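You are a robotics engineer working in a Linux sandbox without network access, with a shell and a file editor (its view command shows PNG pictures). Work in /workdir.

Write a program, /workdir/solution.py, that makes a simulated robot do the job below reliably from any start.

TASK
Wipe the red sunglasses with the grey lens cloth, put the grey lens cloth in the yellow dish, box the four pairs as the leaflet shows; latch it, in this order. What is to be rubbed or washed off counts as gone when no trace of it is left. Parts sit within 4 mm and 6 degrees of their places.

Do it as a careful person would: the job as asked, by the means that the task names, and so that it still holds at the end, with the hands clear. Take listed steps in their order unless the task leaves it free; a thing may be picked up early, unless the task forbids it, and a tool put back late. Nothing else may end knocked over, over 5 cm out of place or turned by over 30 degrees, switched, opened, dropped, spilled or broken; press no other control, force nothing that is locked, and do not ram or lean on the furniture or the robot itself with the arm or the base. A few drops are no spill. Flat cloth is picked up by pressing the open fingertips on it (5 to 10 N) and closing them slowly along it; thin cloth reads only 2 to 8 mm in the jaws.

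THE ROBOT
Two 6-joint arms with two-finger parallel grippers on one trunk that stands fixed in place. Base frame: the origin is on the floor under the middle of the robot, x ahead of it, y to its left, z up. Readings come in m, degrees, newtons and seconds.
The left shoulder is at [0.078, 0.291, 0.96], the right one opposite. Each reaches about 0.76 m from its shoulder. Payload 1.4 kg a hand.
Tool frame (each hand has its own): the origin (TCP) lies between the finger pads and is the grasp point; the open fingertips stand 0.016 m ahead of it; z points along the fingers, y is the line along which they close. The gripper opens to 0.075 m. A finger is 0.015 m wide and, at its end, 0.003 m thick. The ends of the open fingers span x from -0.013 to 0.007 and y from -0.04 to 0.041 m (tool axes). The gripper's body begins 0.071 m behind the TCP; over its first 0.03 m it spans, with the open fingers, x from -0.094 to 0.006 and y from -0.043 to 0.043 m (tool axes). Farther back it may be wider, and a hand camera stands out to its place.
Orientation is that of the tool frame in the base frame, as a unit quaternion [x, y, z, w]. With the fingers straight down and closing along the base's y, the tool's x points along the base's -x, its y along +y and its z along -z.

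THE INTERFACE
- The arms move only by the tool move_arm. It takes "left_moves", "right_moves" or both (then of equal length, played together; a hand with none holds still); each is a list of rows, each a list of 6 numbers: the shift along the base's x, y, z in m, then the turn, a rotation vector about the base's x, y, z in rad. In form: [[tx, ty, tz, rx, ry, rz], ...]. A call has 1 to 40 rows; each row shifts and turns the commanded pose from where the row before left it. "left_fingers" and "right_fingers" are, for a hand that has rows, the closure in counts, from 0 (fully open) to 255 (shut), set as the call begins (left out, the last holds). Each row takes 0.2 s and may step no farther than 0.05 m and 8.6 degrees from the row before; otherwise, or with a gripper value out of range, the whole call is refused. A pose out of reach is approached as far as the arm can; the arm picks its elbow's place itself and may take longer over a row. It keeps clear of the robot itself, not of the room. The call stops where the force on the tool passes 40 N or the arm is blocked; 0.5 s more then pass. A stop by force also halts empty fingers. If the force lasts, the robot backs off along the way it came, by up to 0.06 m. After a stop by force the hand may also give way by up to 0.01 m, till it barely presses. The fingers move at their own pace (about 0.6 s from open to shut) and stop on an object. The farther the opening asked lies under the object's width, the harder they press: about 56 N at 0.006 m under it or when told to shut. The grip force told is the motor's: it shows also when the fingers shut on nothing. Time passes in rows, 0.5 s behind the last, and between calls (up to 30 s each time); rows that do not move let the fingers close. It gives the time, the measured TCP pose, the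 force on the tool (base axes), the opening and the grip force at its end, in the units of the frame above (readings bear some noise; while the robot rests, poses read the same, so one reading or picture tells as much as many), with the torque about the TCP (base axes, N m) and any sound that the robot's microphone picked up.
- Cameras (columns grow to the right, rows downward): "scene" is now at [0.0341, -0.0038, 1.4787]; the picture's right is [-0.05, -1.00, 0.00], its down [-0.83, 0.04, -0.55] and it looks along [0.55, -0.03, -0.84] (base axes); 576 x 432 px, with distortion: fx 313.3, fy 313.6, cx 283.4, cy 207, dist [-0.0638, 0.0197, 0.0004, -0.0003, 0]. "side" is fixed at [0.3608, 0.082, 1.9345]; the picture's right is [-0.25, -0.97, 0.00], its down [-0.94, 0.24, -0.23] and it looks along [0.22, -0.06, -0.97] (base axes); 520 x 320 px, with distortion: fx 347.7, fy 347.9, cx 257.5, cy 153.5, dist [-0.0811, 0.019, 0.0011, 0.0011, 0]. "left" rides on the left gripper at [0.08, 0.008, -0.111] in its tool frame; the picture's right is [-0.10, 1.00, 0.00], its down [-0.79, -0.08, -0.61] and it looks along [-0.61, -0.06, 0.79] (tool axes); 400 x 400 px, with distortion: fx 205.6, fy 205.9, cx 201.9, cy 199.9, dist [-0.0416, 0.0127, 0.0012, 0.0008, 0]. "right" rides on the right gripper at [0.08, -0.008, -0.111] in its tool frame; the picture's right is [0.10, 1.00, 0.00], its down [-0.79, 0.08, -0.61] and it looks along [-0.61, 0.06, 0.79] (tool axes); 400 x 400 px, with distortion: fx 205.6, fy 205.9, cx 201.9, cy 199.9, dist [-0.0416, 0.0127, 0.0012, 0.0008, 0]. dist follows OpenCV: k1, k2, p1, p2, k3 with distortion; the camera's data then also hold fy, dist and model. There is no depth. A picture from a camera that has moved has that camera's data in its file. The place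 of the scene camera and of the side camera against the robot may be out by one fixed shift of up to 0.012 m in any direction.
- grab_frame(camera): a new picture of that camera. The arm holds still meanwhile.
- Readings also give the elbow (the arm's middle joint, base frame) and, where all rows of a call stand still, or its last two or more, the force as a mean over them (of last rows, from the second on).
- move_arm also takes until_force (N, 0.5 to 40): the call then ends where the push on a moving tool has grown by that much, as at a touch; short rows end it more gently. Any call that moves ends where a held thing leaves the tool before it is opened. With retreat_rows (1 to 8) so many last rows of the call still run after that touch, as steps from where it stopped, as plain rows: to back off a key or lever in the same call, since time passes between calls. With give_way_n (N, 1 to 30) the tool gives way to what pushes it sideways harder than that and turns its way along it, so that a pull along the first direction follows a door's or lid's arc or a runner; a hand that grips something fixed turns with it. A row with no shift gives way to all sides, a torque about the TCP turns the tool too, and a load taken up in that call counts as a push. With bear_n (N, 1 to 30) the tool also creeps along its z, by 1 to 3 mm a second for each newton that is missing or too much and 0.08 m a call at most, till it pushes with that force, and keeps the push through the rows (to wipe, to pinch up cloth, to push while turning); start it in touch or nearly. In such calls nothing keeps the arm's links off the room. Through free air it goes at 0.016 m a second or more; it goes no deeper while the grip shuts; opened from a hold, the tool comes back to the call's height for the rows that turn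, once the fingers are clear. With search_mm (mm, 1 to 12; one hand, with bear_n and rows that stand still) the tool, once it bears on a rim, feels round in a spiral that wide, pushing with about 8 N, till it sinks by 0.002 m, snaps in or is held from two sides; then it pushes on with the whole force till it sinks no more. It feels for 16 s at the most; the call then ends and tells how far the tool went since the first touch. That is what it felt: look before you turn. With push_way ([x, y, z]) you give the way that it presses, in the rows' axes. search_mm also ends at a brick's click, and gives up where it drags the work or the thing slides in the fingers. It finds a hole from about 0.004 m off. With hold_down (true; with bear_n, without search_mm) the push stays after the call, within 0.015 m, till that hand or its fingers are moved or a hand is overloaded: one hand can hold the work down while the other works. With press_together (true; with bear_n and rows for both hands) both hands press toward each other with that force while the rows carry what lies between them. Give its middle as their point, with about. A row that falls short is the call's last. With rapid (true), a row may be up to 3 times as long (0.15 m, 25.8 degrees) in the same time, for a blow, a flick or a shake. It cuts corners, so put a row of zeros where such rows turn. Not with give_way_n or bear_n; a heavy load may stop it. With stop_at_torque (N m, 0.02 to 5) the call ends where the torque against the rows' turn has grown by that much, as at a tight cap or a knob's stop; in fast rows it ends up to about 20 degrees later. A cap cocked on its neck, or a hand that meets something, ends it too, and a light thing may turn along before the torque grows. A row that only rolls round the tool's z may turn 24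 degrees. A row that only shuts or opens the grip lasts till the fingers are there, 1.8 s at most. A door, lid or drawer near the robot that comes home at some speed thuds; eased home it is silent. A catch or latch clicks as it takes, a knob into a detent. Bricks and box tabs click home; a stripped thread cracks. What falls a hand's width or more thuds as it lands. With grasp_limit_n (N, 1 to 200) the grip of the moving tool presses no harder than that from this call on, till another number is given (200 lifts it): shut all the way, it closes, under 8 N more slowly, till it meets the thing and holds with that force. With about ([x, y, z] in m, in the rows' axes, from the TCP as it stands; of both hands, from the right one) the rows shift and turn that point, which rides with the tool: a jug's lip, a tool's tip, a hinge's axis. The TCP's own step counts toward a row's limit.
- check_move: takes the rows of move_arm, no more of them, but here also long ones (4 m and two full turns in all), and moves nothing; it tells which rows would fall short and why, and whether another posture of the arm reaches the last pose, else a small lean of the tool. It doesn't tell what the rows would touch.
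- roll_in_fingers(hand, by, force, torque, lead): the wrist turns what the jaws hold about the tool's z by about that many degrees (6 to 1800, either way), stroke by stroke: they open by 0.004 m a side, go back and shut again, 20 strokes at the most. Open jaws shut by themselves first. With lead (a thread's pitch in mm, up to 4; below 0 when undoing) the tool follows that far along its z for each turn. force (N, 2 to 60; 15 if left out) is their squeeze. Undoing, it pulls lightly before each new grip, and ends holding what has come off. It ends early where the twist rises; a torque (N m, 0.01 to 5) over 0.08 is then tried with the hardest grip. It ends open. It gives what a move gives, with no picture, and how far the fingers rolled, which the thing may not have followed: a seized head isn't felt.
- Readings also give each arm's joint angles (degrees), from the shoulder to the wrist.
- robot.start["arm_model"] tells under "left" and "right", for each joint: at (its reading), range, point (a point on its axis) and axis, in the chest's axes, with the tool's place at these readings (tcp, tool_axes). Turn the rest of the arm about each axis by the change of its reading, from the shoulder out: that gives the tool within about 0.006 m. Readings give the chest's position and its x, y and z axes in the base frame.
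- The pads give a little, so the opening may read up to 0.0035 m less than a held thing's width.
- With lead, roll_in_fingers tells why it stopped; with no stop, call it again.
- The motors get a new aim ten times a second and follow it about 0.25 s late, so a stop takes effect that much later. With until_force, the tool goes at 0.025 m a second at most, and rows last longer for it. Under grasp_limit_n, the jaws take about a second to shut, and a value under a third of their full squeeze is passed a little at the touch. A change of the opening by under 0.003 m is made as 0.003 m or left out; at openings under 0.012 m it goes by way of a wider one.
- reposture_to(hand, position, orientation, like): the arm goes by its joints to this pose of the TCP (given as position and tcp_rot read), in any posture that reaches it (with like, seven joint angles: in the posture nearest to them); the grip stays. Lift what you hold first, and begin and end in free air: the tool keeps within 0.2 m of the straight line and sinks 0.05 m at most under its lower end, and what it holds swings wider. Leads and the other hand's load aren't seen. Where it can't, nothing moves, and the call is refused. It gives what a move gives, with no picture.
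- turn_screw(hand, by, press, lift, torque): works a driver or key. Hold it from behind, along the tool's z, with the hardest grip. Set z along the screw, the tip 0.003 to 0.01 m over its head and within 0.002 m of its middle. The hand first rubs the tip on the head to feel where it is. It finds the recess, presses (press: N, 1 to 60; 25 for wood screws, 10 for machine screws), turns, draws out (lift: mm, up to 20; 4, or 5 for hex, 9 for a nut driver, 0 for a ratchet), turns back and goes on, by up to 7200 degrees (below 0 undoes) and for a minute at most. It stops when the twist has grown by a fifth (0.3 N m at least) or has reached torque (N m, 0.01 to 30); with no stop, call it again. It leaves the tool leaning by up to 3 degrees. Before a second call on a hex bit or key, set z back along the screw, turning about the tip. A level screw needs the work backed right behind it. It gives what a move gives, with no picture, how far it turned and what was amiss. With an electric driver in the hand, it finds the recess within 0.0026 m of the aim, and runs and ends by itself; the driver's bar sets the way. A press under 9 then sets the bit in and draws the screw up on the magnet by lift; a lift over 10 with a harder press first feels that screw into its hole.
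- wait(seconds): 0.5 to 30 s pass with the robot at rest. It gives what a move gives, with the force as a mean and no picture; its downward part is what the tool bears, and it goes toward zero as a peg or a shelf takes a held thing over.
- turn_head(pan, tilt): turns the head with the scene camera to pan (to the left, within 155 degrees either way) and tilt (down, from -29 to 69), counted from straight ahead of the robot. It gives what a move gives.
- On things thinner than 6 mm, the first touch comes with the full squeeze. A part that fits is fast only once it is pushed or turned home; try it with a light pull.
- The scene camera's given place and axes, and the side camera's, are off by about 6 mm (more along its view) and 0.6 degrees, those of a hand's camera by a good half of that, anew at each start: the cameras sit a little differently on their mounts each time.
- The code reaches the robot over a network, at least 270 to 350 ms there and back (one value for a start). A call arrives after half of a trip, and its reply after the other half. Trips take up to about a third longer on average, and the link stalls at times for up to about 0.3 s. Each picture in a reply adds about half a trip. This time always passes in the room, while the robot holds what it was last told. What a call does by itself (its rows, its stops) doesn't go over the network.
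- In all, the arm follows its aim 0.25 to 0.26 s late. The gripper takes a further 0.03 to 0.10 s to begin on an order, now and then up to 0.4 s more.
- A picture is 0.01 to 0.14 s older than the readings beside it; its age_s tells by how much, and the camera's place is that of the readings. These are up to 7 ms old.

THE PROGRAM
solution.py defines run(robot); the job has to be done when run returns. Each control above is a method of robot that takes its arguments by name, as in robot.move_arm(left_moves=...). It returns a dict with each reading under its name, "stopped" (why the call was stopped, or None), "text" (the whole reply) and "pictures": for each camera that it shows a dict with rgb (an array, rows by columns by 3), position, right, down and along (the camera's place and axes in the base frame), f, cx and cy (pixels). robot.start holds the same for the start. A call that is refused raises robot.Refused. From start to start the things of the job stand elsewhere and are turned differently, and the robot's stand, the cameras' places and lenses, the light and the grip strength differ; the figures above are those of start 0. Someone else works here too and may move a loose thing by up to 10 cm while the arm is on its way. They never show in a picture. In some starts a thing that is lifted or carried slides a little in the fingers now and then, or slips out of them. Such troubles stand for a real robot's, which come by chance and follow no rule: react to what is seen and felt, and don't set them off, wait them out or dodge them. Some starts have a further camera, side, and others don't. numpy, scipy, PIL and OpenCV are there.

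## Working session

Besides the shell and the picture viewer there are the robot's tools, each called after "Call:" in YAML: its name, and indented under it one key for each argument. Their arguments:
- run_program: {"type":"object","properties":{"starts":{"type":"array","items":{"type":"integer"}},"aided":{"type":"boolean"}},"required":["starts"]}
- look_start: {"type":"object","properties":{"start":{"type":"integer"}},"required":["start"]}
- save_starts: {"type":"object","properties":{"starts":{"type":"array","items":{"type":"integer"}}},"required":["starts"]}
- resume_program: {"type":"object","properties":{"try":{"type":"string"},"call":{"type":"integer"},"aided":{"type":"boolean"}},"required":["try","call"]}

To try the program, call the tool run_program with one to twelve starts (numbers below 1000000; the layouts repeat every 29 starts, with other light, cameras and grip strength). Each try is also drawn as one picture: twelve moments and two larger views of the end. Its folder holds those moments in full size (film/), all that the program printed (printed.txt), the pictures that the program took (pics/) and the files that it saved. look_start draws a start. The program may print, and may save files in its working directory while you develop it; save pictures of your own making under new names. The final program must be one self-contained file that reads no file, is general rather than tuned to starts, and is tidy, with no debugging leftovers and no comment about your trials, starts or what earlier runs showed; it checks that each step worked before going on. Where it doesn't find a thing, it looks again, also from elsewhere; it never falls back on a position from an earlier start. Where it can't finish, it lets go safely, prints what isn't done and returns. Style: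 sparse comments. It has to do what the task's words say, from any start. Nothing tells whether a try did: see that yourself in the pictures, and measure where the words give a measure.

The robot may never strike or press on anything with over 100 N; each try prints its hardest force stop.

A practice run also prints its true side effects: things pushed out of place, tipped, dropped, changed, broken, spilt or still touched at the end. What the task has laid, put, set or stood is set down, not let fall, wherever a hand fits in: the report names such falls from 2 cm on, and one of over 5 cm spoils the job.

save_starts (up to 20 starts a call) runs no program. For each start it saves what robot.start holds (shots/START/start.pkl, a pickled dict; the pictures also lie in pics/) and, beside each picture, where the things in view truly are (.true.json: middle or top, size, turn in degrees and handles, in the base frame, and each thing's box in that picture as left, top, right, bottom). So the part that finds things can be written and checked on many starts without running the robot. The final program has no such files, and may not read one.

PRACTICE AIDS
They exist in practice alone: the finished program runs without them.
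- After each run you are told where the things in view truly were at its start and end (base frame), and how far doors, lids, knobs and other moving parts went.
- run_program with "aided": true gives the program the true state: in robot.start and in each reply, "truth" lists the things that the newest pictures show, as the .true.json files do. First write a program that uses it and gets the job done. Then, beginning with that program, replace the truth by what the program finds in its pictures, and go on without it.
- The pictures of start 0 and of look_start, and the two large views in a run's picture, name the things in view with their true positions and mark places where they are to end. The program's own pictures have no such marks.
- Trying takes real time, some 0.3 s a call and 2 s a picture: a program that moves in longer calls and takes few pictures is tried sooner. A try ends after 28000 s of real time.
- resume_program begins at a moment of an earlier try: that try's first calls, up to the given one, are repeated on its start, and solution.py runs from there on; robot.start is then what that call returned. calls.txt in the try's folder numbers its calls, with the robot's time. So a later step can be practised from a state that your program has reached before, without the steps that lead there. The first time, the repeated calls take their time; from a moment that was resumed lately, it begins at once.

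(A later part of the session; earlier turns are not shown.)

```bash
cd /workdir && ls && wc -l src/* tools/* exp/*
```

```text
base.py
exp
pics
runs
shots
solution.py
src
start0
tools
v
  191 src/a_arm.py
  138 src/b_view.py
   68 src/c_models.py
   98 src/d_scene.py
   32 src/dev.py
  129 src/e_pair.py
   91 tools/boxcal.py
   95 tools/boxcal2.py
   15 tools/cam.py
   15 tools/findtest.py
   52 tools/fingercal.py
   17 tools/gl0.py
   37 tools/glfit.py
   13 tools/jerr.py
   40 tools/kin.py
   25 tools/kincal.py
   24 tools/lib.py
   19 tools/scenetest.py
   19 tools/truths.py
   20 tools/up.py
   24 exp/ctl.py
   29 exp/data2.py
   25 exp/map.py
   18 exp/pick.py
 1234 total
```

```bash
cd /workdir && cat src/a_arm.py src/b_view.py
```

```text
import cv2
import numpy as np
from scipy import ndimage
from scipy.optimize import least_squares
from scipy.spatial.transform import Rotation

UP = np.array([0.0, 0.0, 1.0])
JOINTS = [0, 1, 3, 4, 5, 6]
OPEN = 0.075
STIFFNESS = np.array([80.0, 80.0, 80.0, 10.0, 10.0, 10.0])


class Failed(Exception):
    pass


def rot(v):
    return cv2.Rodrigues(np.asarray(v, float))[0]


def rotvec(R):
    return Rotation.from_matrix(R[:3, :3]).as_rotvec()


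def pose(p=(0, 0, 0), R=None):
    T = np.eye(4)
    T[:3, 3] = p
    if R is not None:
        T[:3, :3] = R[:3, :3]
    return T


def shift(x=0.0, y=0.0, z=0.0):
    return pose((x, y, z))


def turn(axis, degrees):
    return pose(R=rot(np.eye(3)["xyz".index(axis)] * np.radians(degrees)))


def inv(T):
    return pose(-T[:3, :3].T @ T[:3, 3], T[:3, :3].T)


def apply(T, points):
    return np.asarray(points, float) @ T[:3, :3].T + T[:3, 3]


def hand(p, yaw=0.0, pitch=0.0, spin=0.0):
    """Fingers down, leaned by pitch toward the heading yaw, then spun about their own axis."""
    return pose(p) @ turn("z", yaw) @ turn("y", -pitch) @ turn("z", spin) @ turn("y", 180)


def blend(A, B, s):
    return pose(A[:3, 3] + s * (B[:3, 3] - A[:3, 3]), rot(s * rotvec(B[:3, :3] @ A[:3, :3].T)) @ A[:3, :3])


def gap(A, B):
    """Shift and rotation vector that lead from pose A to pose B."""
    return np.r_[B[:3, 3] - A[:3, 3], rotvec(B[:3, :3] @ A[:3, :3].T)]


def norm(v):
    return float(np.linalg.norm(v))


class Arm:
    """One arm, commanded through its joints so that their friction can be led."""

    def __init__(self, robot, side):
        self.robot, self.side = robot, side
        model = robot.start["arm_model"][side]
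        chest = pose(robot.start["chest position"], np.array(robot.start["chest axes"]).T)
        self.points = apply(chest, model["point"])[JOINTS]
        axes = (np.array(model["axis"]) @ chest[:3, :3].T)[JOINTS]
        self.axes = axes / np.linalg.norm(axes, axis=1)[:, None]
        self.zero = np.radians(model["at"])[JOINTS]
        self.limits = np.radians(model["range"])[JOINTS]
        self.tool = chest @ pose(model["tcp"], Rotation.from_matrix(np.array(model["tool_axes"]).T).as_matrix())
        self.band = np.radians([[-0.4, -1.7, -1.0, -1.5, -1.1, -0.8], [0.4, 1.2, 1.1, 1.4, 1.1, 0.8]])
        self.way = np.zeros(6)
        self.read(robot.start)
        self.command, self.q_command = self.reading, self.ik(self.reading, self.q)[0]

    def chain(self, q):
        T, points, axes = np.eye(4), [], []
        for p, a, angle in zip(self.points, self.axes, q - self.zero):
            points.append(apply(T, p))
            axes.append(T[:3, :3] @ a)
            R = rot(a * angle)
            T = T @ pose(p - R @ p, R)
        return T @ self.tool, np.array(points), np.array(axes)

    def fk(self, q):
        return self.chain(q)[0]

    def jacobian(self, q):
        T, points, axes = self.chain(q)
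        return T, np.r_[np.cross(axes, T[:3, 3] - points).T, axes.T]

    def ik(self, goal, q, margin=0.0):
        weight = np.array([1, 1, 1, 0.1, 0.1, 0.1])
        for _ in range(50):
            T, J = self.jacobian(q)
            e, J = gap(T, goal) * weight, J * weight[:, None]
            if norm(e) < 2e-5:
                break
            step = np.linalg.solve(J.T @ J + 1e-5 * np.eye(6), J.T @ e)
            q = np.clip(q + step * min(1, 0.3 / np.abs(step).max()), self.limits[:, 0] + margin, self.limits[:, 1] - margin)
        return q, norm(e)

    def read(self, reply):
        side = self.side
        self.reading = pose(reply[side + "_position"], Rotation.from_quat(reply[side + "_tcp_rot"]).as_matrix())
        self.force = np.array(reply[side + "_contact_force"])
        self.width = reply[side + "_grip_width"]
        q = np.radians(reply[side + "_joint angles"])[JOINTS]
        T, J = self.jacobian(q)
        weight = np.array([8, 8, 8, 0.6, 0.6, 0.6])
        J = J * weight[:, None]
        self.q = q + np.linalg.solve(J.T @ J + np.eye(6), J.T @ (gap(T, self.reading) * weight))

    def send(self, commands, hold=0, width=None, **options):
        rows = []
        for q in commands:
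            goal = self.fk(q)
            step = gap(self.command, goal)
            n = int(max(norm(step[:3]) / 0.048, norm(step[3:]) / 0.145)) + 1
            rows += [(step / n).tolist()] * n
            self.command, self.q_command = goal, q
        rows += [[0.0] * 6] * hold
        if width is not None:
            options[self.side + "_fingers"] = int(round(255 * (1 - width / OPEN)))
        for i in range(0, len(rows), 40):
            reply = self.robot.move_arm(**{self.side + "_moves": rows[i:i + 40]}, **options)
            self.read(reply)
        return reply

    def follow(self, path, hold=3, learn=True, **options):
        commands, last = [], self.q
        lead, run = self.q_command - self.q, np.zeros(6)
        for q in path:
            moving = np.abs(q - last) > np.radians(0.08)
            way = np.where(moving, np.sign(q - last), self.way)
            turned = way != self.way
            run = np.where(turned, 0, run) + np.abs(q - last) * moving
            edge = np.where(way > 0, self.band[1], self.band[0])
            lead = np.where(turned | (run > np.radians(2)), 0.9 * edge, lead)
            self.way, last = way, np.where(moving, q, last)
            commands.append(np.clip(last + lead, self.limits[:, 0] + 0.02, self.limits[:, 1] - 0.02))
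        reply = self.send(commands, hold, **options)
        if learn:
            for j in np.flatnonzero(run > np.radians(1)):
                k = int(self.way[j] > 0)
                lag = self.way[j] * np.clip(self.way[j] * (self.q_command[j] - self.q[j]), 0.002, 0.05)
                self.band[k, j] += 0.5 * (lag - self.band[k, j])
        return reply

    def line(self, goal, speed=0.12, **options):
        start = self.fk(self.q)
        step = gap(start, goal)
        n = int(max(norm(step[:3]), 0.22 * norm(step[3:])) / (0.2 * speed)) + 1
        path, q = [], self.q
        for s in np.arange(1, n + 1) / n:
            q, miss = self.ik(blend(start, goal, s), q, 0.05)
            path.append(q)
        if miss > 0.003:
            raise Failed("out of reach %s" % goal[:3, 3])
        return self.follow(path, **options)

    def go(self, goal, within=None, **options):
        self.line(goal, **options)
        for _ in range(5 if within else 0):
            e = gap(self.reading, goal)
            if norm(e[:3]) < within and norm(e[3:]) < 12 * within:
                break
            self.line(goal, hold=2)

    def grip(self, width, hold=3, **options):
        return self.send([], hold, width, **options)

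    def load(self, force):
        """Joint lead that makes the tool push with this force."""
        return self.jacobian(self.q)[1][:3].T @ np.asarray(force, float) / STIFFNESS

    def push(self, force, rows=4, hold=2, **options):
        lead = self.load(force)
        way = np.clip(lead / 0.01, -1, 1)
        goal = self.q + lead + np.abs(way) * np.where(way > 0, self.band[1], self.band[0])
        self.way = np.zeros(6)
        return self.send(np.linspace(self.q_command, goal, rows + 1)[1:], hold, **options)


class View:
    """A picture with its lens; poses passed in are those of a thing in the camera's frame."""

    def __init__(self, picture):
        axes = np.array([picture["right"], picture["down"], picture["along"]]).T
        self.pose = pose(picture["position"], Rotation.from_matrix(axes).as_matrix())
        self.focal = np.array([picture["f"], picture.get("fy", picture["f"])])
        self.centre = np.array([picture["cx"], picture["cy"]])
        self.dist = np.array(picture.get("dist", np.zeros(5)), float)
        self.rgb = cv2.GaussianBlur(np.asarray(picture["rgb"], np.float32), (0, 0), 0.6)
        self.free = np.ones(self.rgb.shape[:2], np.float32)

    def project(self, points):
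        depth = np.maximum(points[..., 2], 0.01)
        x, y = np.clip(points[..., 0] / depth, -2, 2), np.clip(points[..., 1] / depth, -2, 2)
        k1, k2, p1, p2, k3 = self.dist
        r = x * x + y * y
        s = 1 + r * (k1 + r * (k2 + r * k3))
        bent = np.stack([x * s + 2 * p1 * x * y + p2 * (r + 2 * x * x), y * s + p1 * (r + 2 * y * y) + 2 * p2 * x * y], -1)
        return bent * self.focal + self.centre

    def rays(self, pixels):
        flat = ((np.asarray(pixels, float) - self.centre) / self.focal).reshape(-1, 1, 2)
        flat = cv2.undistortPoints(flat, np.eye(3), self.dist)[:, 0]
        return np.c_[flat, np.ones(len(flat))]

    def on_plane(self, pixels, height):
        rays = self.rays(pixels) @ self.pose[:3, :3].T
        return self.pose[:3, 3] + rays * (height - self.pose[2, 3]) / rays[:, 2:]


def sample(image, pixels):
    flat = np.asarray(pixels, np.float32).reshape(-1, pixels.shape[-2], 2)
    values = cv2.remap(image, flat[..., 0], flat[..., 1], cv2.INTER_LINEAR)
    return values.reshape(pixels.shape[:-1] + image.shape[2:])


def unit(v):
    return v / (np.linalg.norm(v, axis=-1, keepdims=True) + 1e-12)


def nudge(v):
    return pose(v[:3], rot(v[3:6]))


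def flat(v):
    return shift(*v[:3]) @ pose(R=rot(UP * v[3]))


def strip(a, b, inward, tone, count):
    """Rows of point, direction, inward direction and colour weights along a straight edge."""
    a, b = np.array(a, float), np.array(b, float)
    s = (np.arange(count)[:, None] + 0.8) / (count + 0.6)
    return np.c_[a + s * (b - a), np.tile(np.r_[unit(b - a), inward, tone], (count, 1))]


def moved(T, edges):
    return np.c_[apply(T, edges[:, :3]), edges[:, 3:6] @ T[:3, :3].T, edges[:, 6:9] @ T[:3, :3].T, edges[:, 9:]]


def in_sight(points, eye, blocks):
    way = eye - points
    t = (blocks.reshape(1, -1, 2, 3) - (points + 0.0005 * unit(way))[:, None, None]) / (way[:, None, None] + 1e-12)
    enter, leave = t.min(2).max(-1), t.max(2).min(-1)
    return ~((enter < leave) & (leave > 0) & (enter < 1)).any(1)


def find_edges(view, edges, reach, masked=True):
    """Searches across each edge for the step up into its colour."""
    at = view.project(edges[:, :3])
    along = unit(view.project(edges[:, :3] + 0.001 * edges[:, 3:6]) - at)
    normal = np.c_[-along[:, 1], along[:, 0]]
    normal *= np.sign(((view.project(edges[:, :3] + 0.001 * edges[:, 6:9]) - at) * normal).sum(1))[:, None]
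    offsets = np.arange(-reach - 1.5, reach + 1.6, 0.5)
    pixels = at[:, None] + offsets[:, None] * normal[:, None]
    level = (sample(view.rgb, pixels) * edges[:, None, 9:12]).sum(-1)
    free = sample(view.free if masked else np.ones_like(view.free), pixels) > 0.99
    step, offsets = (level[:, 4:] - level[:, :-4]) * (free[:, 4:] & free[:, :-4]), offsets[2:-2]
    peaks = step[:, 1:-1] * ((step[:, 1:-1] >= step[:, :-2]) & (step[:, 1:-1] >= step[:, 2:]))
    k = 1 + (peaks * (1 - 0.4 * (offsets[1:-1] / reach) ** 2)).argmax(1)
    a, b, c = (step[np.arange(len(k)), k + i] for i in (-1, 0, 1))
    offset = offsets[k] + 0.25 * (a - c) / np.minimum(a - 2 * b + c, -1e-6)
    shown = free[:, free.shape[1] // 2] & (edges[:, 2] > 0.02)
    found = shown & (b > 5) & (b >= np.maximum(a, c)) & (np.minimum(a, c) > 0)
    return shown, found, at + offset[:, None] * normal, normal


class Fit:
    """Robust fit of the numbers that place a model's edges, under a Gaussian prior."""

    def __init__(self, view, model, mean, cov, reaches, start=None, visible=None, masked=True):
        x, info = np.array(mean if start is None else start, float), np.linalg.inv(cov)
        for reach in reaches:
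            edges = model(x)
            shown, found, target, normal = find_edges(view, edges, reach, masked)
            if visible:
                shown &= visible(x)
            found &= shown

            def misfit(x):
                return ((view.project(model(x)[found, :3]) - target[found]) * normal[found]).sum(1)

            r = misfit(x)
            J = np.array([(misfit(x + 1e-5 * e) - r) / 1e-5 for e in np.eye(len(x))]).T
            step = np.zeros(len(x))
            for scale in np.geomspace(reach / 2, reach / 4, 6):
                weighted = J.T / (1 + ((r + J @ step) / scale) ** 2) ** 2
                step = -np.linalg.solve(weighted @ J + info, weighted @ r + info @ (x - mean))
            x = x + step
        self.x, self.cov, self.shown = x, np.linalg.inv(weighted @ J + info), shown
        self.good = found.copy()
        self.good[found] = np.abs(r + J @ step) < 1
        self.count, self.share = self.good.sum(), self.good.sum() / max(shown.sum(), 1)


def likeliest(view, model, mean, cov, shown):
    """A start for a fit: draws from the prior, bred toward the most contrast along the edges."""
    edges = model(mean)
    shown = shown & (sample(view.free, view.project(edges[:, :3])) > 0.5) & (edges[:, 2] > 0.02)
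    if not shown.any():
        return mean
    edges, root = edges[shown], np.linalg.cholesky(cov)
    at = view.project(edges[:, :3])
    inward = unit(view.project(edges[:, :3] + 0.001 * edges[:, 6:9]) - at)
    J = np.array([(view.project(model(mean + 0.01 * e)[shown, :3]) - at) / 0.01 for e in root.T])
    random = np.random.default_rng(0)
    draws = np.r_[np.zeros((1, len(mean))), random.normal(size=(3000, len(mean)))]
    for blur in (4, 3, 2, 1.5):
        image = cv2.GaussianBlur(view.rgb, (0, 0), blur)
        pixels = at + np.tensordot(draws, J, 1)
        step = ((sample(image, pixels + blur * inward) - sample(image, pixels - blur * inward)) * edges[:, 9:]).sum(-1)
        score = (np.clip(step / 20, -0.3, 1) * sample(view.free, pixels)).sum(1) - 0.1 * (draws ** 2).sum(1)
        best = draws[np.argsort(-score)[:40]]
        a, b, c = best[random.integers(40, size=(3, 800))]
        draws = np.r_[best, a + 0.5 * (b - c)]
    return mean + root @ best[0]
```

```bash
cd /workdir && cat src/c_models.py src/d_scene.py src/e_pair.py src/dev.py
```

```text
TONES = {"red": (1, -1, 0), "white": (1, 0.3, -0.3), "orange": (0.8, 0.2, -1), "green": (-1, 1.3, -0.3),
         "brown": (0.9, 0, -1), "pale": (0, 0, 1), "dark": (-0.25, -0.35, -0.4)}
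HUES = {"red": (1.0, -0.05), "orange": (0.53, -0.85), "green": (-0.75, -0.66), "yellow": (0.08, -1.0)}
SLOTS = {"red": -0.069, "white": -0.023, "orange": 0.023, "green": 0.069}
BOX_X, BOX_Y, BOX_TOP, BOX_FLOOR, BOX_INSIDE = 0.0965, 0.088, 0.0308, 0.0056, 0.0822
BOARD_X, BOARD_Y, BOARD_THICK = 0.1034, 0.45, 0.005
FINGER_BACK = np.array([[7.1, 2.2, 12.4], [7.9, 6.6, -15.3], [8.6, 13.9, -35.1], [8.2, 20.4, -49.6], [8.8, 21.4, -53.9]]) / 1000
FINGER_FIN = np.array([[-2.7, 0, 15.7], [-15.9, 0, 1.9], [-26.5, 0, -14.9], [-41.1, 0, -37.7]]) / 1000
SHAPES = {
    "red": dict(rim=(41.3, 22.8, 30.7, 20.9, 3.3, -0.8, 2.9, 0.2), wrap=(-8.4, 0.6, 4.2, 0.5), gauge=(1.6, 0.4),
                bridge=(-8.5, 31.6, 34.2, 2.2), temple=(6.6, 76.8, 30.6, 98.0, -1.3, -2.6, 133.2, -5.4, -26.3)),
    "white": dict(rim=(41.4, 22.2, 30.2, 21.2, 3.4, -0.6, 3.2, 0.7), wrap=(-8.9, 2.8, 2.8, 0.5), gauge=(1.5, 0.6),
                  bridge=(-8.4, 32.0, 33.8, 2.4), temple=(6.6, 76.8, 30.6, 98.0, -1.3, -2.6, 133.2, -5.4, -26.3)),
    "orange": dict(rim=(35.4, 22.2, 25.6, 20.6, 2.4, -1.4, 3.5, 0.2), wrap=(-6.4, 2.8, 1.2, 0.4), gauge=(1.7, 0.4),
                   bridge=(-6.3, 32.3, 32.3, 2.0), temple=(4.6, 65.4, 30.9, 98.6, -1.1, -2.7, 129.8, -5.2, -25.5)),
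    "green": dict(rim=(41.2, 22.1, 30.6, 20.2, 3.4, -2.3, 4.5, 1.0), wrap=(-8.7, 1.2, 3.8, 0.6), gauge=(1.5, 0.5),
                  bridge=(-8.0, 31.5, 40.4, 1.9), temple=(6.6, 76.8, 30.6, 98.0, -1.3, -2.6, 133.2, -5.4, -26.3)),
}


def finger_edges(width):
    edges = []
    for s in (-1, 1):
        back, fin = ((line + [0, width / 2, 0]) * [1, s, 1] for line in (FINGER_BACK, FINGER_FIN))
        edges += [strip(a, b, [0, -s, 0], TONES["dark"], n) for a, b, n in zip(back, back[1:], (10, 8, 8, 4))]
        edges += [strip(a, b, [0, s, 0], TONES["dark"], n) for a, b, n in zip(fin, fin[1:], (4, 10, 8))]
        edges.append(strip(back[0] - [0, s * 0.0014, 0], back[0] - [0, s * 0.0008, 0], -UP, TONES["dark"], 3))
    return np.concatenate(edges)


def box_edges():
    X, Y, top, floor = BOX_X, BOX_Y, BOX_TOP, BOX_FLOOR
    brown, edges = TONES["brown"], []
    for s in (-1, 1):
        inside, outside = s * BOX_INSIDE, s * Y
        for colour, x in SLOTS.items():
            tone = TONES["pale" if colour == "white" else colour]
            edges += [strip([x + s * 0.016, -0.04, floor], [x + s * 0.016, 0.04, floor], [-s, 0, 0], tone, 10),
                      strip([x - 0.016, s * 0.04, floor], [x + 0.016, s * 0.04, floor], [0, -s, 0], tone, 5),
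                      strip([x - 0.014, outside, top], [x + 0.014, outside, top], [0, -s, 0], tone, 5),
                      strip([x - 0.014, inside, 0.0096], [x + 0.014, inside, 0.0096], UP, tone, 3)]
            for end in (x - 0.014, x + 0.014):
                inward = [np.sign(x - end), 0, 0]
                edges += [strip([end, outside, top], [end, inside, top], inward, tone, 2),
                          strip([end, inside, 0.03], [end, inside, 0.014], inward, tone, 3)]
        edges += [strip([s * 0.093, -0.08, top], [s * 0.093, 0.08, top], [s, 0, 0], brown, 12),
                  strip([-0.088, outside, 0.0005], [0.088, outside, 0.0005], UP, brown, 12)]
    edges.append(strip([-X, -0.08, 0.0007], [-X, 0.08, 0.0007], UP, brown, 16))
    return np.concatenate(edges)


def board_edges(eye):
    X, Y, pale = BOARD_X, BOARD_Y, TONES["pale"]
    low = -BOARD_THICK if eye[0] < -X else 0
    edges = [strip([-X, -Y, low], [-X, Y, low], [1, 0, 0], pale, 70)]
    for s in (-1, 1):
        edges += [strip([X, s * 0.1, 0], [X, s * Y, 0], [-1, 0, 0], pale, 25),
                  strip([-X, s * Y, 0], [X, s * Y, 0], [0, -s, 0], pale, 12)]
    return np.concatenate(edges)


BOX_EDGES = box_edges()
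BOX_WALLS = np.array([[x - 0.002, -BOX_Y, 0, x + 0.002, BOX_Y, 0.0305] for x in (-0.0945, 0.0945)]
                     + [[-BOX_X, y - 0.002, 0, BOX_X, y + 0.002, 0.0305] for y in (-0.086, 0.086)]
                     + [[x - 0.001, -BOX_Y, 0, x + 0.001, BOX_Y, 0.029] for x in (-0.046, 0, 0.046)]
                     + [[0.1, -BOX_Y, 0.02, 0.13, BOX_Y, 0.2]])


def flaws(arm, q):
    """How each unknown error of the arm, of unit spread, moves the true tool off the read one."""
    T, J = arm.jacobian(q)
    columns = [J * [0.015, 0.015, 0.02, 0.035, 0.035, 0.035], J * 0.006 * np.sin(2 * q), J * 0.006 * np.cos(2 * q)]
    for frame, length, angle in ((pose(arm.points[0]), 0.006, 0.02), (T, 0.002, 0.008)):
        axes = frame[:3, :3]
        columns += [length * np.r_[axes, np.zeros((3, 3))], angle * np.r_[np.cross(axes.T, T[:3, 3] - frame[:3, 3]).T, axes]]
    return np.concatenate(columns, axis=1)


def displaced(T, error):
    return pose(T[:3, 3] + error[:3], rot(error[3:6]) @ T[:3, :3])


class Scene:
    """Kalman filter over the box, the board under it and the errors of both arms."""

    def __init__(self, arms):
        n = flaws(arms[0], arms[0].q).shape[1]
        self.part = {arm.side: slice(7 + i * n, 7 + (i + 1) * n) for i, arm in enumerate(arms)}
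        self.x, self.cov = np.zeros(7 + 2 * n), np.eye(7 + 2 * n)

    def assume(self, indices, values, spreads):
        self.x[indices] = values
        self.cov[indices, :] = self.cov[:, indices] = 0
        self.cov[indices, indices] = np.square(spreads)

    @property
    def box(self):
        return flat(self.x[:4])

    @property
    def board(self):
        return flat(self.x[[4, 5, 2, 6]])

    def error(self, arm, q):
        return flaws(arm, q) @ self.x[self.part[arm.side]]

    def tool(self, arm):
        return displaced(arm.reading, self.error(arm, arm.q))

    def update(self, arm, view):
        A = np.zeros((13, len(self.x)))
        A[:6, self.part[arm.side]] = flaws(arm, arm.q)
        A[6:, :7] = np.eye(7)
        mean = A @ self.x
        cov = A @ self.cov @ A.T + np.diag([0.0004] * 3 + [0.002] * 3 + [1e-5] * 7) ** 2
        board = board_edges(apply(inv(self.board), view.pose[:3, 3]))

        def camera(x):
            return displaced(arm.reading, x) @ arm.mount

        def world(x):
            return np.r_[moved(flat(x[6:10]), BOX_EDGES), moved(flat(x[[10, 11, 8, 12]]), board)]

        def model(x):
            return moved(inv(camera(x)), world(x))

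        def visible(x):
            T = inv(flat(x[6:10]))
            return in_sight(apply(T, world(x)[:, :3]), apply(T, camera(x)[:3, 3]), BOX_WALLS)

        start = likeliest(view, model, mean, cov, visible(mean))
        fit = Fit(view, model, mean, cov, (8, 5, 3, 2), start, visible)
        gain = self.cov @ A.T @ np.linalg.inv(cov)
        if fit.count >= 15 and fit.share > 0.35:
            self.x = self.x + gain @ (fit.x - mean)
            self.cov = self.cov - gain @ (cov - fit.cov) @ gain.T
            view.pose = camera(fit.x)
        else:
            view.pose = camera(mean)
        fit.edges, fit.surprise = model(fit.x), fit.x - mean
        return fit


def mask_gripper(view, mount, width):
    T = inv(mount)
    body = np.array([[x, y, z] for x in (-0.09, 0.01) for y in (-0.062, 0.062) for z in (-0.056, -0.09)])
    parts = [body] + [(np.r_[FINGER_BACK, FINGER_FIN] + [0, width / 2, 0]) * [1, s, 1] for s in (-1, 1)]
    for points in parts:
        hull = cv2.convexHull(np.round(view.project(apply(T, points))).astype(np.int32))
        cv2.fillConvexPoly(view.free, hull, 0)
    view.free[int(view.project(apply(T, [0, 0, -0.085]))[1]):] = 0
    view.free = cv2.erode(view.free, np.ones((5, 5), np.uint8))


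def fit_mount(view, arm):
    """The camera's true place on the gripper, from the outline of the open fingers."""
    given, edges = inv(arm.reading) @ view.pose, finger_edges(arm.width)
    mean, cov = np.zeros(6), np.diag([0.0025, 0.0025, 0.004, 0.004, 0.004, 0.004]) ** 2

    def model(x):
        return moved(inv(given @ nudge(x)), edges)

    fit = Fit(view, model, mean, cov, (4, 3, 2), likeliest(view, model, mean, cov, True))
    return given @ nudge(fit.x), fit.count


def tube(points, thick, tall):
    """Rows of middle, half span, half thickness and half height along a bent rod."""
    points = np.array(points, float)
    ones = np.ones(len(points) - 1)
    return np.c_[(points[1:] + points[:-1]) / 2, np.diff(points, axis=0) / 2, thick * ones, tall * ones] / 1000


def rim_line(shape, count=28):
    y0, z0, wide, high, square, skew, taper, flatten = shape["rim"]
    angle = np.linspace(0, 2 * np.pi, count + 1)
    c, s = np.cos(angle), np.sin(angle)
    r = (np.abs(c) ** (square + flatten * s) + np.abs(s) ** (square + flatten * s)) ** (-1 / (square + flatten * s))
    y, z = y0 + (wide + taper * r * s) * r * c + skew * r * s, z0 + high * r * s
    front, slope, bow, lean = shape["wrap"]
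    return np.c_[front + slope * y / 50 + bow * (y / 50) ** 2 + lean * r * s, y, z]


def frame_tubes(shape, folds):
    """The front and both temples; folds are the angles of the temple on the -y and the +y side."""
    rim, (thick, brow) = rim_line(shape), shape["gauge"]
    gauge = thick + brow * np.clip((rim[1:, 2] + rim[:-1, 2] - 50) / 34, 0, 1)
    x, low, high, bar = shape["bridge"]
    rows = [tube(np.linspace([x, -7, z], [x, 7, z], 4), bar, bar) for z in (low, high)]
    rows += [tube(rim * [1, s, 1], gauge, gauge) for s in (-1, 1)]
    hinge, bend, tip = np.reshape(shape["temple"], (3, 3))
    line = np.r_[np.linspace([4, 0, 0], bend, 17), np.linspace(bend, tip, 7)[1:]]
    for s, fold in zip((-1, 1), folds):
        rows.append(tube((hinge + line @ rot(-UP * fold).T) * [1, s, 1], np.r_[[1.1] * 16, [1.7] * 6], np.linspace(2.9, 1.8, 22)))
    return np.concatenate(rows)


def outline(tubes, T, tone):
    """The two edges that each tube shows to a camera in whose frame the tubes have the pose T."""
    along, size = unit(tubes[:, 3:6]), tubes[:, [6, 6, 7]]
    across = unit(np.cross(along, tubes[:, :3] - inv(T)[:3, 3]))
    out, tones = size * unit(size * across), np.tile(tone, (len(tubes), 1))
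    return moved(T, np.r_[np.c_[tubes[:, :3] + out, along, -across, tones], np.c_[tubes[:, :3] - out, along, across, tones]])


def uncovered(view, edges, tubes, T):
    """Which edges have none of the tubes right beside them in the picture."""
    at = view.project(edges[:, :3])
    probe = at - 1.5 * unit(view.project(edges[:, :3] + 0.001 * edges[:, 6:9]) - at)
    a, b = (view.project(apply(T, tubes[:, :3] + s * tubes[:, 3:6])) for s in (-1, 1))
    sides = view.project(outline(tubes, T, UP)[:, :3]).reshape(2, -1, 2)
    way = probe[:, None] - a
    s = np.clip((way * (b - a)).sum(-1) / (((b - a) ** 2).sum(-1) + 1e-9), 0, 1)
    distance = np.linalg.norm(way - s[..., None] * (b - a), axis=-1)
    return (distance > np.linalg.norm(sides[0] - sides[1], axis=1) / 2).all(1)


def stain(view, colour, size=31):
    """Where the picture is of this colour against its surroundings."""
    around = cv2.medianBlur(view.rgb.astype(np.uint8), size)
    level = np.log(view.rgb + 8) - np.log(around + 8.0)
    chroma = level[..., [0, 2]] - level[..., 1:2]
    if colour == "white":
        return (level.min(-1) > 0.1) & (level[..., 1] > 0.2) & (np.abs(chroma).max(-1) < 0.25)
    a, b = HUES[colour]
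    return chroma @ [a, b] - 2 * np.abs(chroma @ [-b, a]) > 0.12


def scan(view, marks, centre, spans, step=0.008):
    """The level pose (x, y, z, yaw) near centre that lays coloured marks best on their colours, and its mean miss."""
    maps = {c: cv2.distanceTransform((~stain(view, c)).astype(np.uint8), cv2.DIST_L2, 3) for c in marks}
    T = inv(view.pose).astype(np.float32)

    def mesh(spans, step):
        axes = [np.arange(-span, span + 1e-6, pace) for span, pace in zip(spans, (step, step, 10 * step))]
        return np.stack(np.meshgrid(axes[0], axes[1], [0], axes[2]), -1).reshape(-1, 4)

    def misses(poses, cap):
        total = []
        for colour, points in marks.items():
            spot = np.exp(1j * poses[:, 3:]) * (points[:, 0] + 1j * points[:, 1])
            world = np.stack([spot.real, spot.imag, 0 * spot.real + points[:, 2]], -1) + poses[:, None, :3]
            pixels = view.project(world.astype(np.float32) @ T[:3, :3].T + T[:3, 3])
            total.append(np.where(sample(view.free, pixels) > 0.99, np.minimum(sample(maps[colour], pixels) / cap, 1), 0.6))
        return np.concatenate(total, axis=1).mean(1)

    poses = np.array([centre])
    for spans, step, cap in ((spans, step, 8), ((step, step, 10 * step), step / 4, 3)):
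        poses = (poses[:6, None] + mesh(spans, step)).reshape(-1, 4)
        cost = np.concatenate([misses(poses[i:i + 4000], cap) for i in range(0, len(poses), 4000)])
        poses = poses[np.argsort(cost)]
    return poses[0], cost.min()


def box_marks():
    return {colour: np.array([[x + 0.008, y, BOX_FLOOR] for y in np.linspace(-0.036, 0.036, 5)]
                             + [[x + dx, y, BOX_TOP] for dx in (-0.01, 0.01) for y in (-0.085, 0.085)])
            for colour, x in SLOTS.items()}


class Pair:
    """A pair of sunglasses: where it stands or how it is held, and how far its temples are folded."""

    def __init__(self, colour):
        self.colour, self.shape = colour, SHAPES[colour]
        self.pose, self.in_hand, self.folds = None, None, np.zeros(2)
        self.bridge = np.array([self.shape["bridge"][0], 0, 0.034])

    def tubes(self):
        return frame_tubes(self.shape, self.folds)

    def fit(self, view, guess, spreads, blocks=None):
        """Fits the pose, as a nudge about the bridge, and both folds."""
        centre, tone = pose(self.bridge), TONES[self.colour]
        mean, cov = np.r_[np.zeros(6), self.folds], np.diag(spreads) ** 2

        def place(x):
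            return guess @ centre @ nudge(x) @ inv(centre)

        def model(x):
            return outline(frame_tubes(self.shape, x[6:]), inv(view.pose) @ place(x), tone)

        def visible(x):
            edges = model(x)
            clear = uncovered(view, edges, frame_tubes(self.shape, x[6:]), inv(view.pose) @ place(x))
            if blocks is not None:
                T = inv(blocks) @ view.pose
                clear &= in_sight(apply(T, edges[:, :3]), T[:3, 3], BOX_WALLS)
            return clear

        fit = Fit(view, model, mean, cov, (6, 4, 3, 2), likeliest(view, model, mean, cov, visible(mean)), visible)
        fit.pose, fit.folds, fit.edges = place(fit.x), fit.x[6:], model(fit.x)
        return fit


import pickle, time, os, copy, traceback
np.set_printoptions(precision=4, suppress=True, linewidth=200)
_OUT = open('out.txt', 'w')
def P(*a): print(*a, file=_OUT, flush=True)
def mm(v): return (np.asarray(v) * 1000).round(1)
def err(A, B):
    e = gap(A, B); return '%s mm %s deg' % (mm(e[:3]), np.degrees(e[3:]).round(1))
class Spy:
    def __init__(s, r, n0=0):
        s.r = r; s.start = r.start; s.Refused = r.Refused; s.n = n0; s.log = [dict(r.start, n=n0, call='start')]; s.truth = {}; s.job = None
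        s.see(r.start)
        if 'left_position' not in s.start: s.start = dict(s.start, **s.wait(seconds=0.5))
        if 'arm_model' not in s.start: s.start = dict(s.start, arm_model=pickle.load(open('/workdir/shots/0/start.pkl', 'rb'))['arm_model'])
    def see(s, r):
        for t in r.get('truth') or []: s.truth[t['name']] = dict(t, n=s.n)
    def __getattr__(s, name):
        if name.startswith('_'): raise AttributeError(name)
        def f(**k):
            r = getattr(s.r, name)(**k); s.n += 1
            s.log.append(dict(r, n=s.n, call=name, args=k)); s.see(r)
            for c, p in (r.get('pictures') or {}).items():
                cv2.imwrite('p%04d_%s.png' % (s.n, c), p['rgb'][:, :, ::-1]); p['n'] = s.n
            ex = [l for l in r['text'].split('\n') if l and not l.startswith(('left_', 'right_', 'chest', 'head', 'clock')) and 'joints allow' not in l]
            if name != 'grab_frame' and (ex or r.get('stopped')): P('   !', s.n, name, r.get('stopped'), *ex)
            return r
        return f
    def __reduce__(s): return (int, ())
    def dump(s): pickle.dump(s.log, open('log.pkl', 'wb'))
def keep(spy, obj, name):
    pickle.dump((spy.n, obj), open('state_%s.pkl' % name, 'wb')); P('== state', name, 'call', spy.n)
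```

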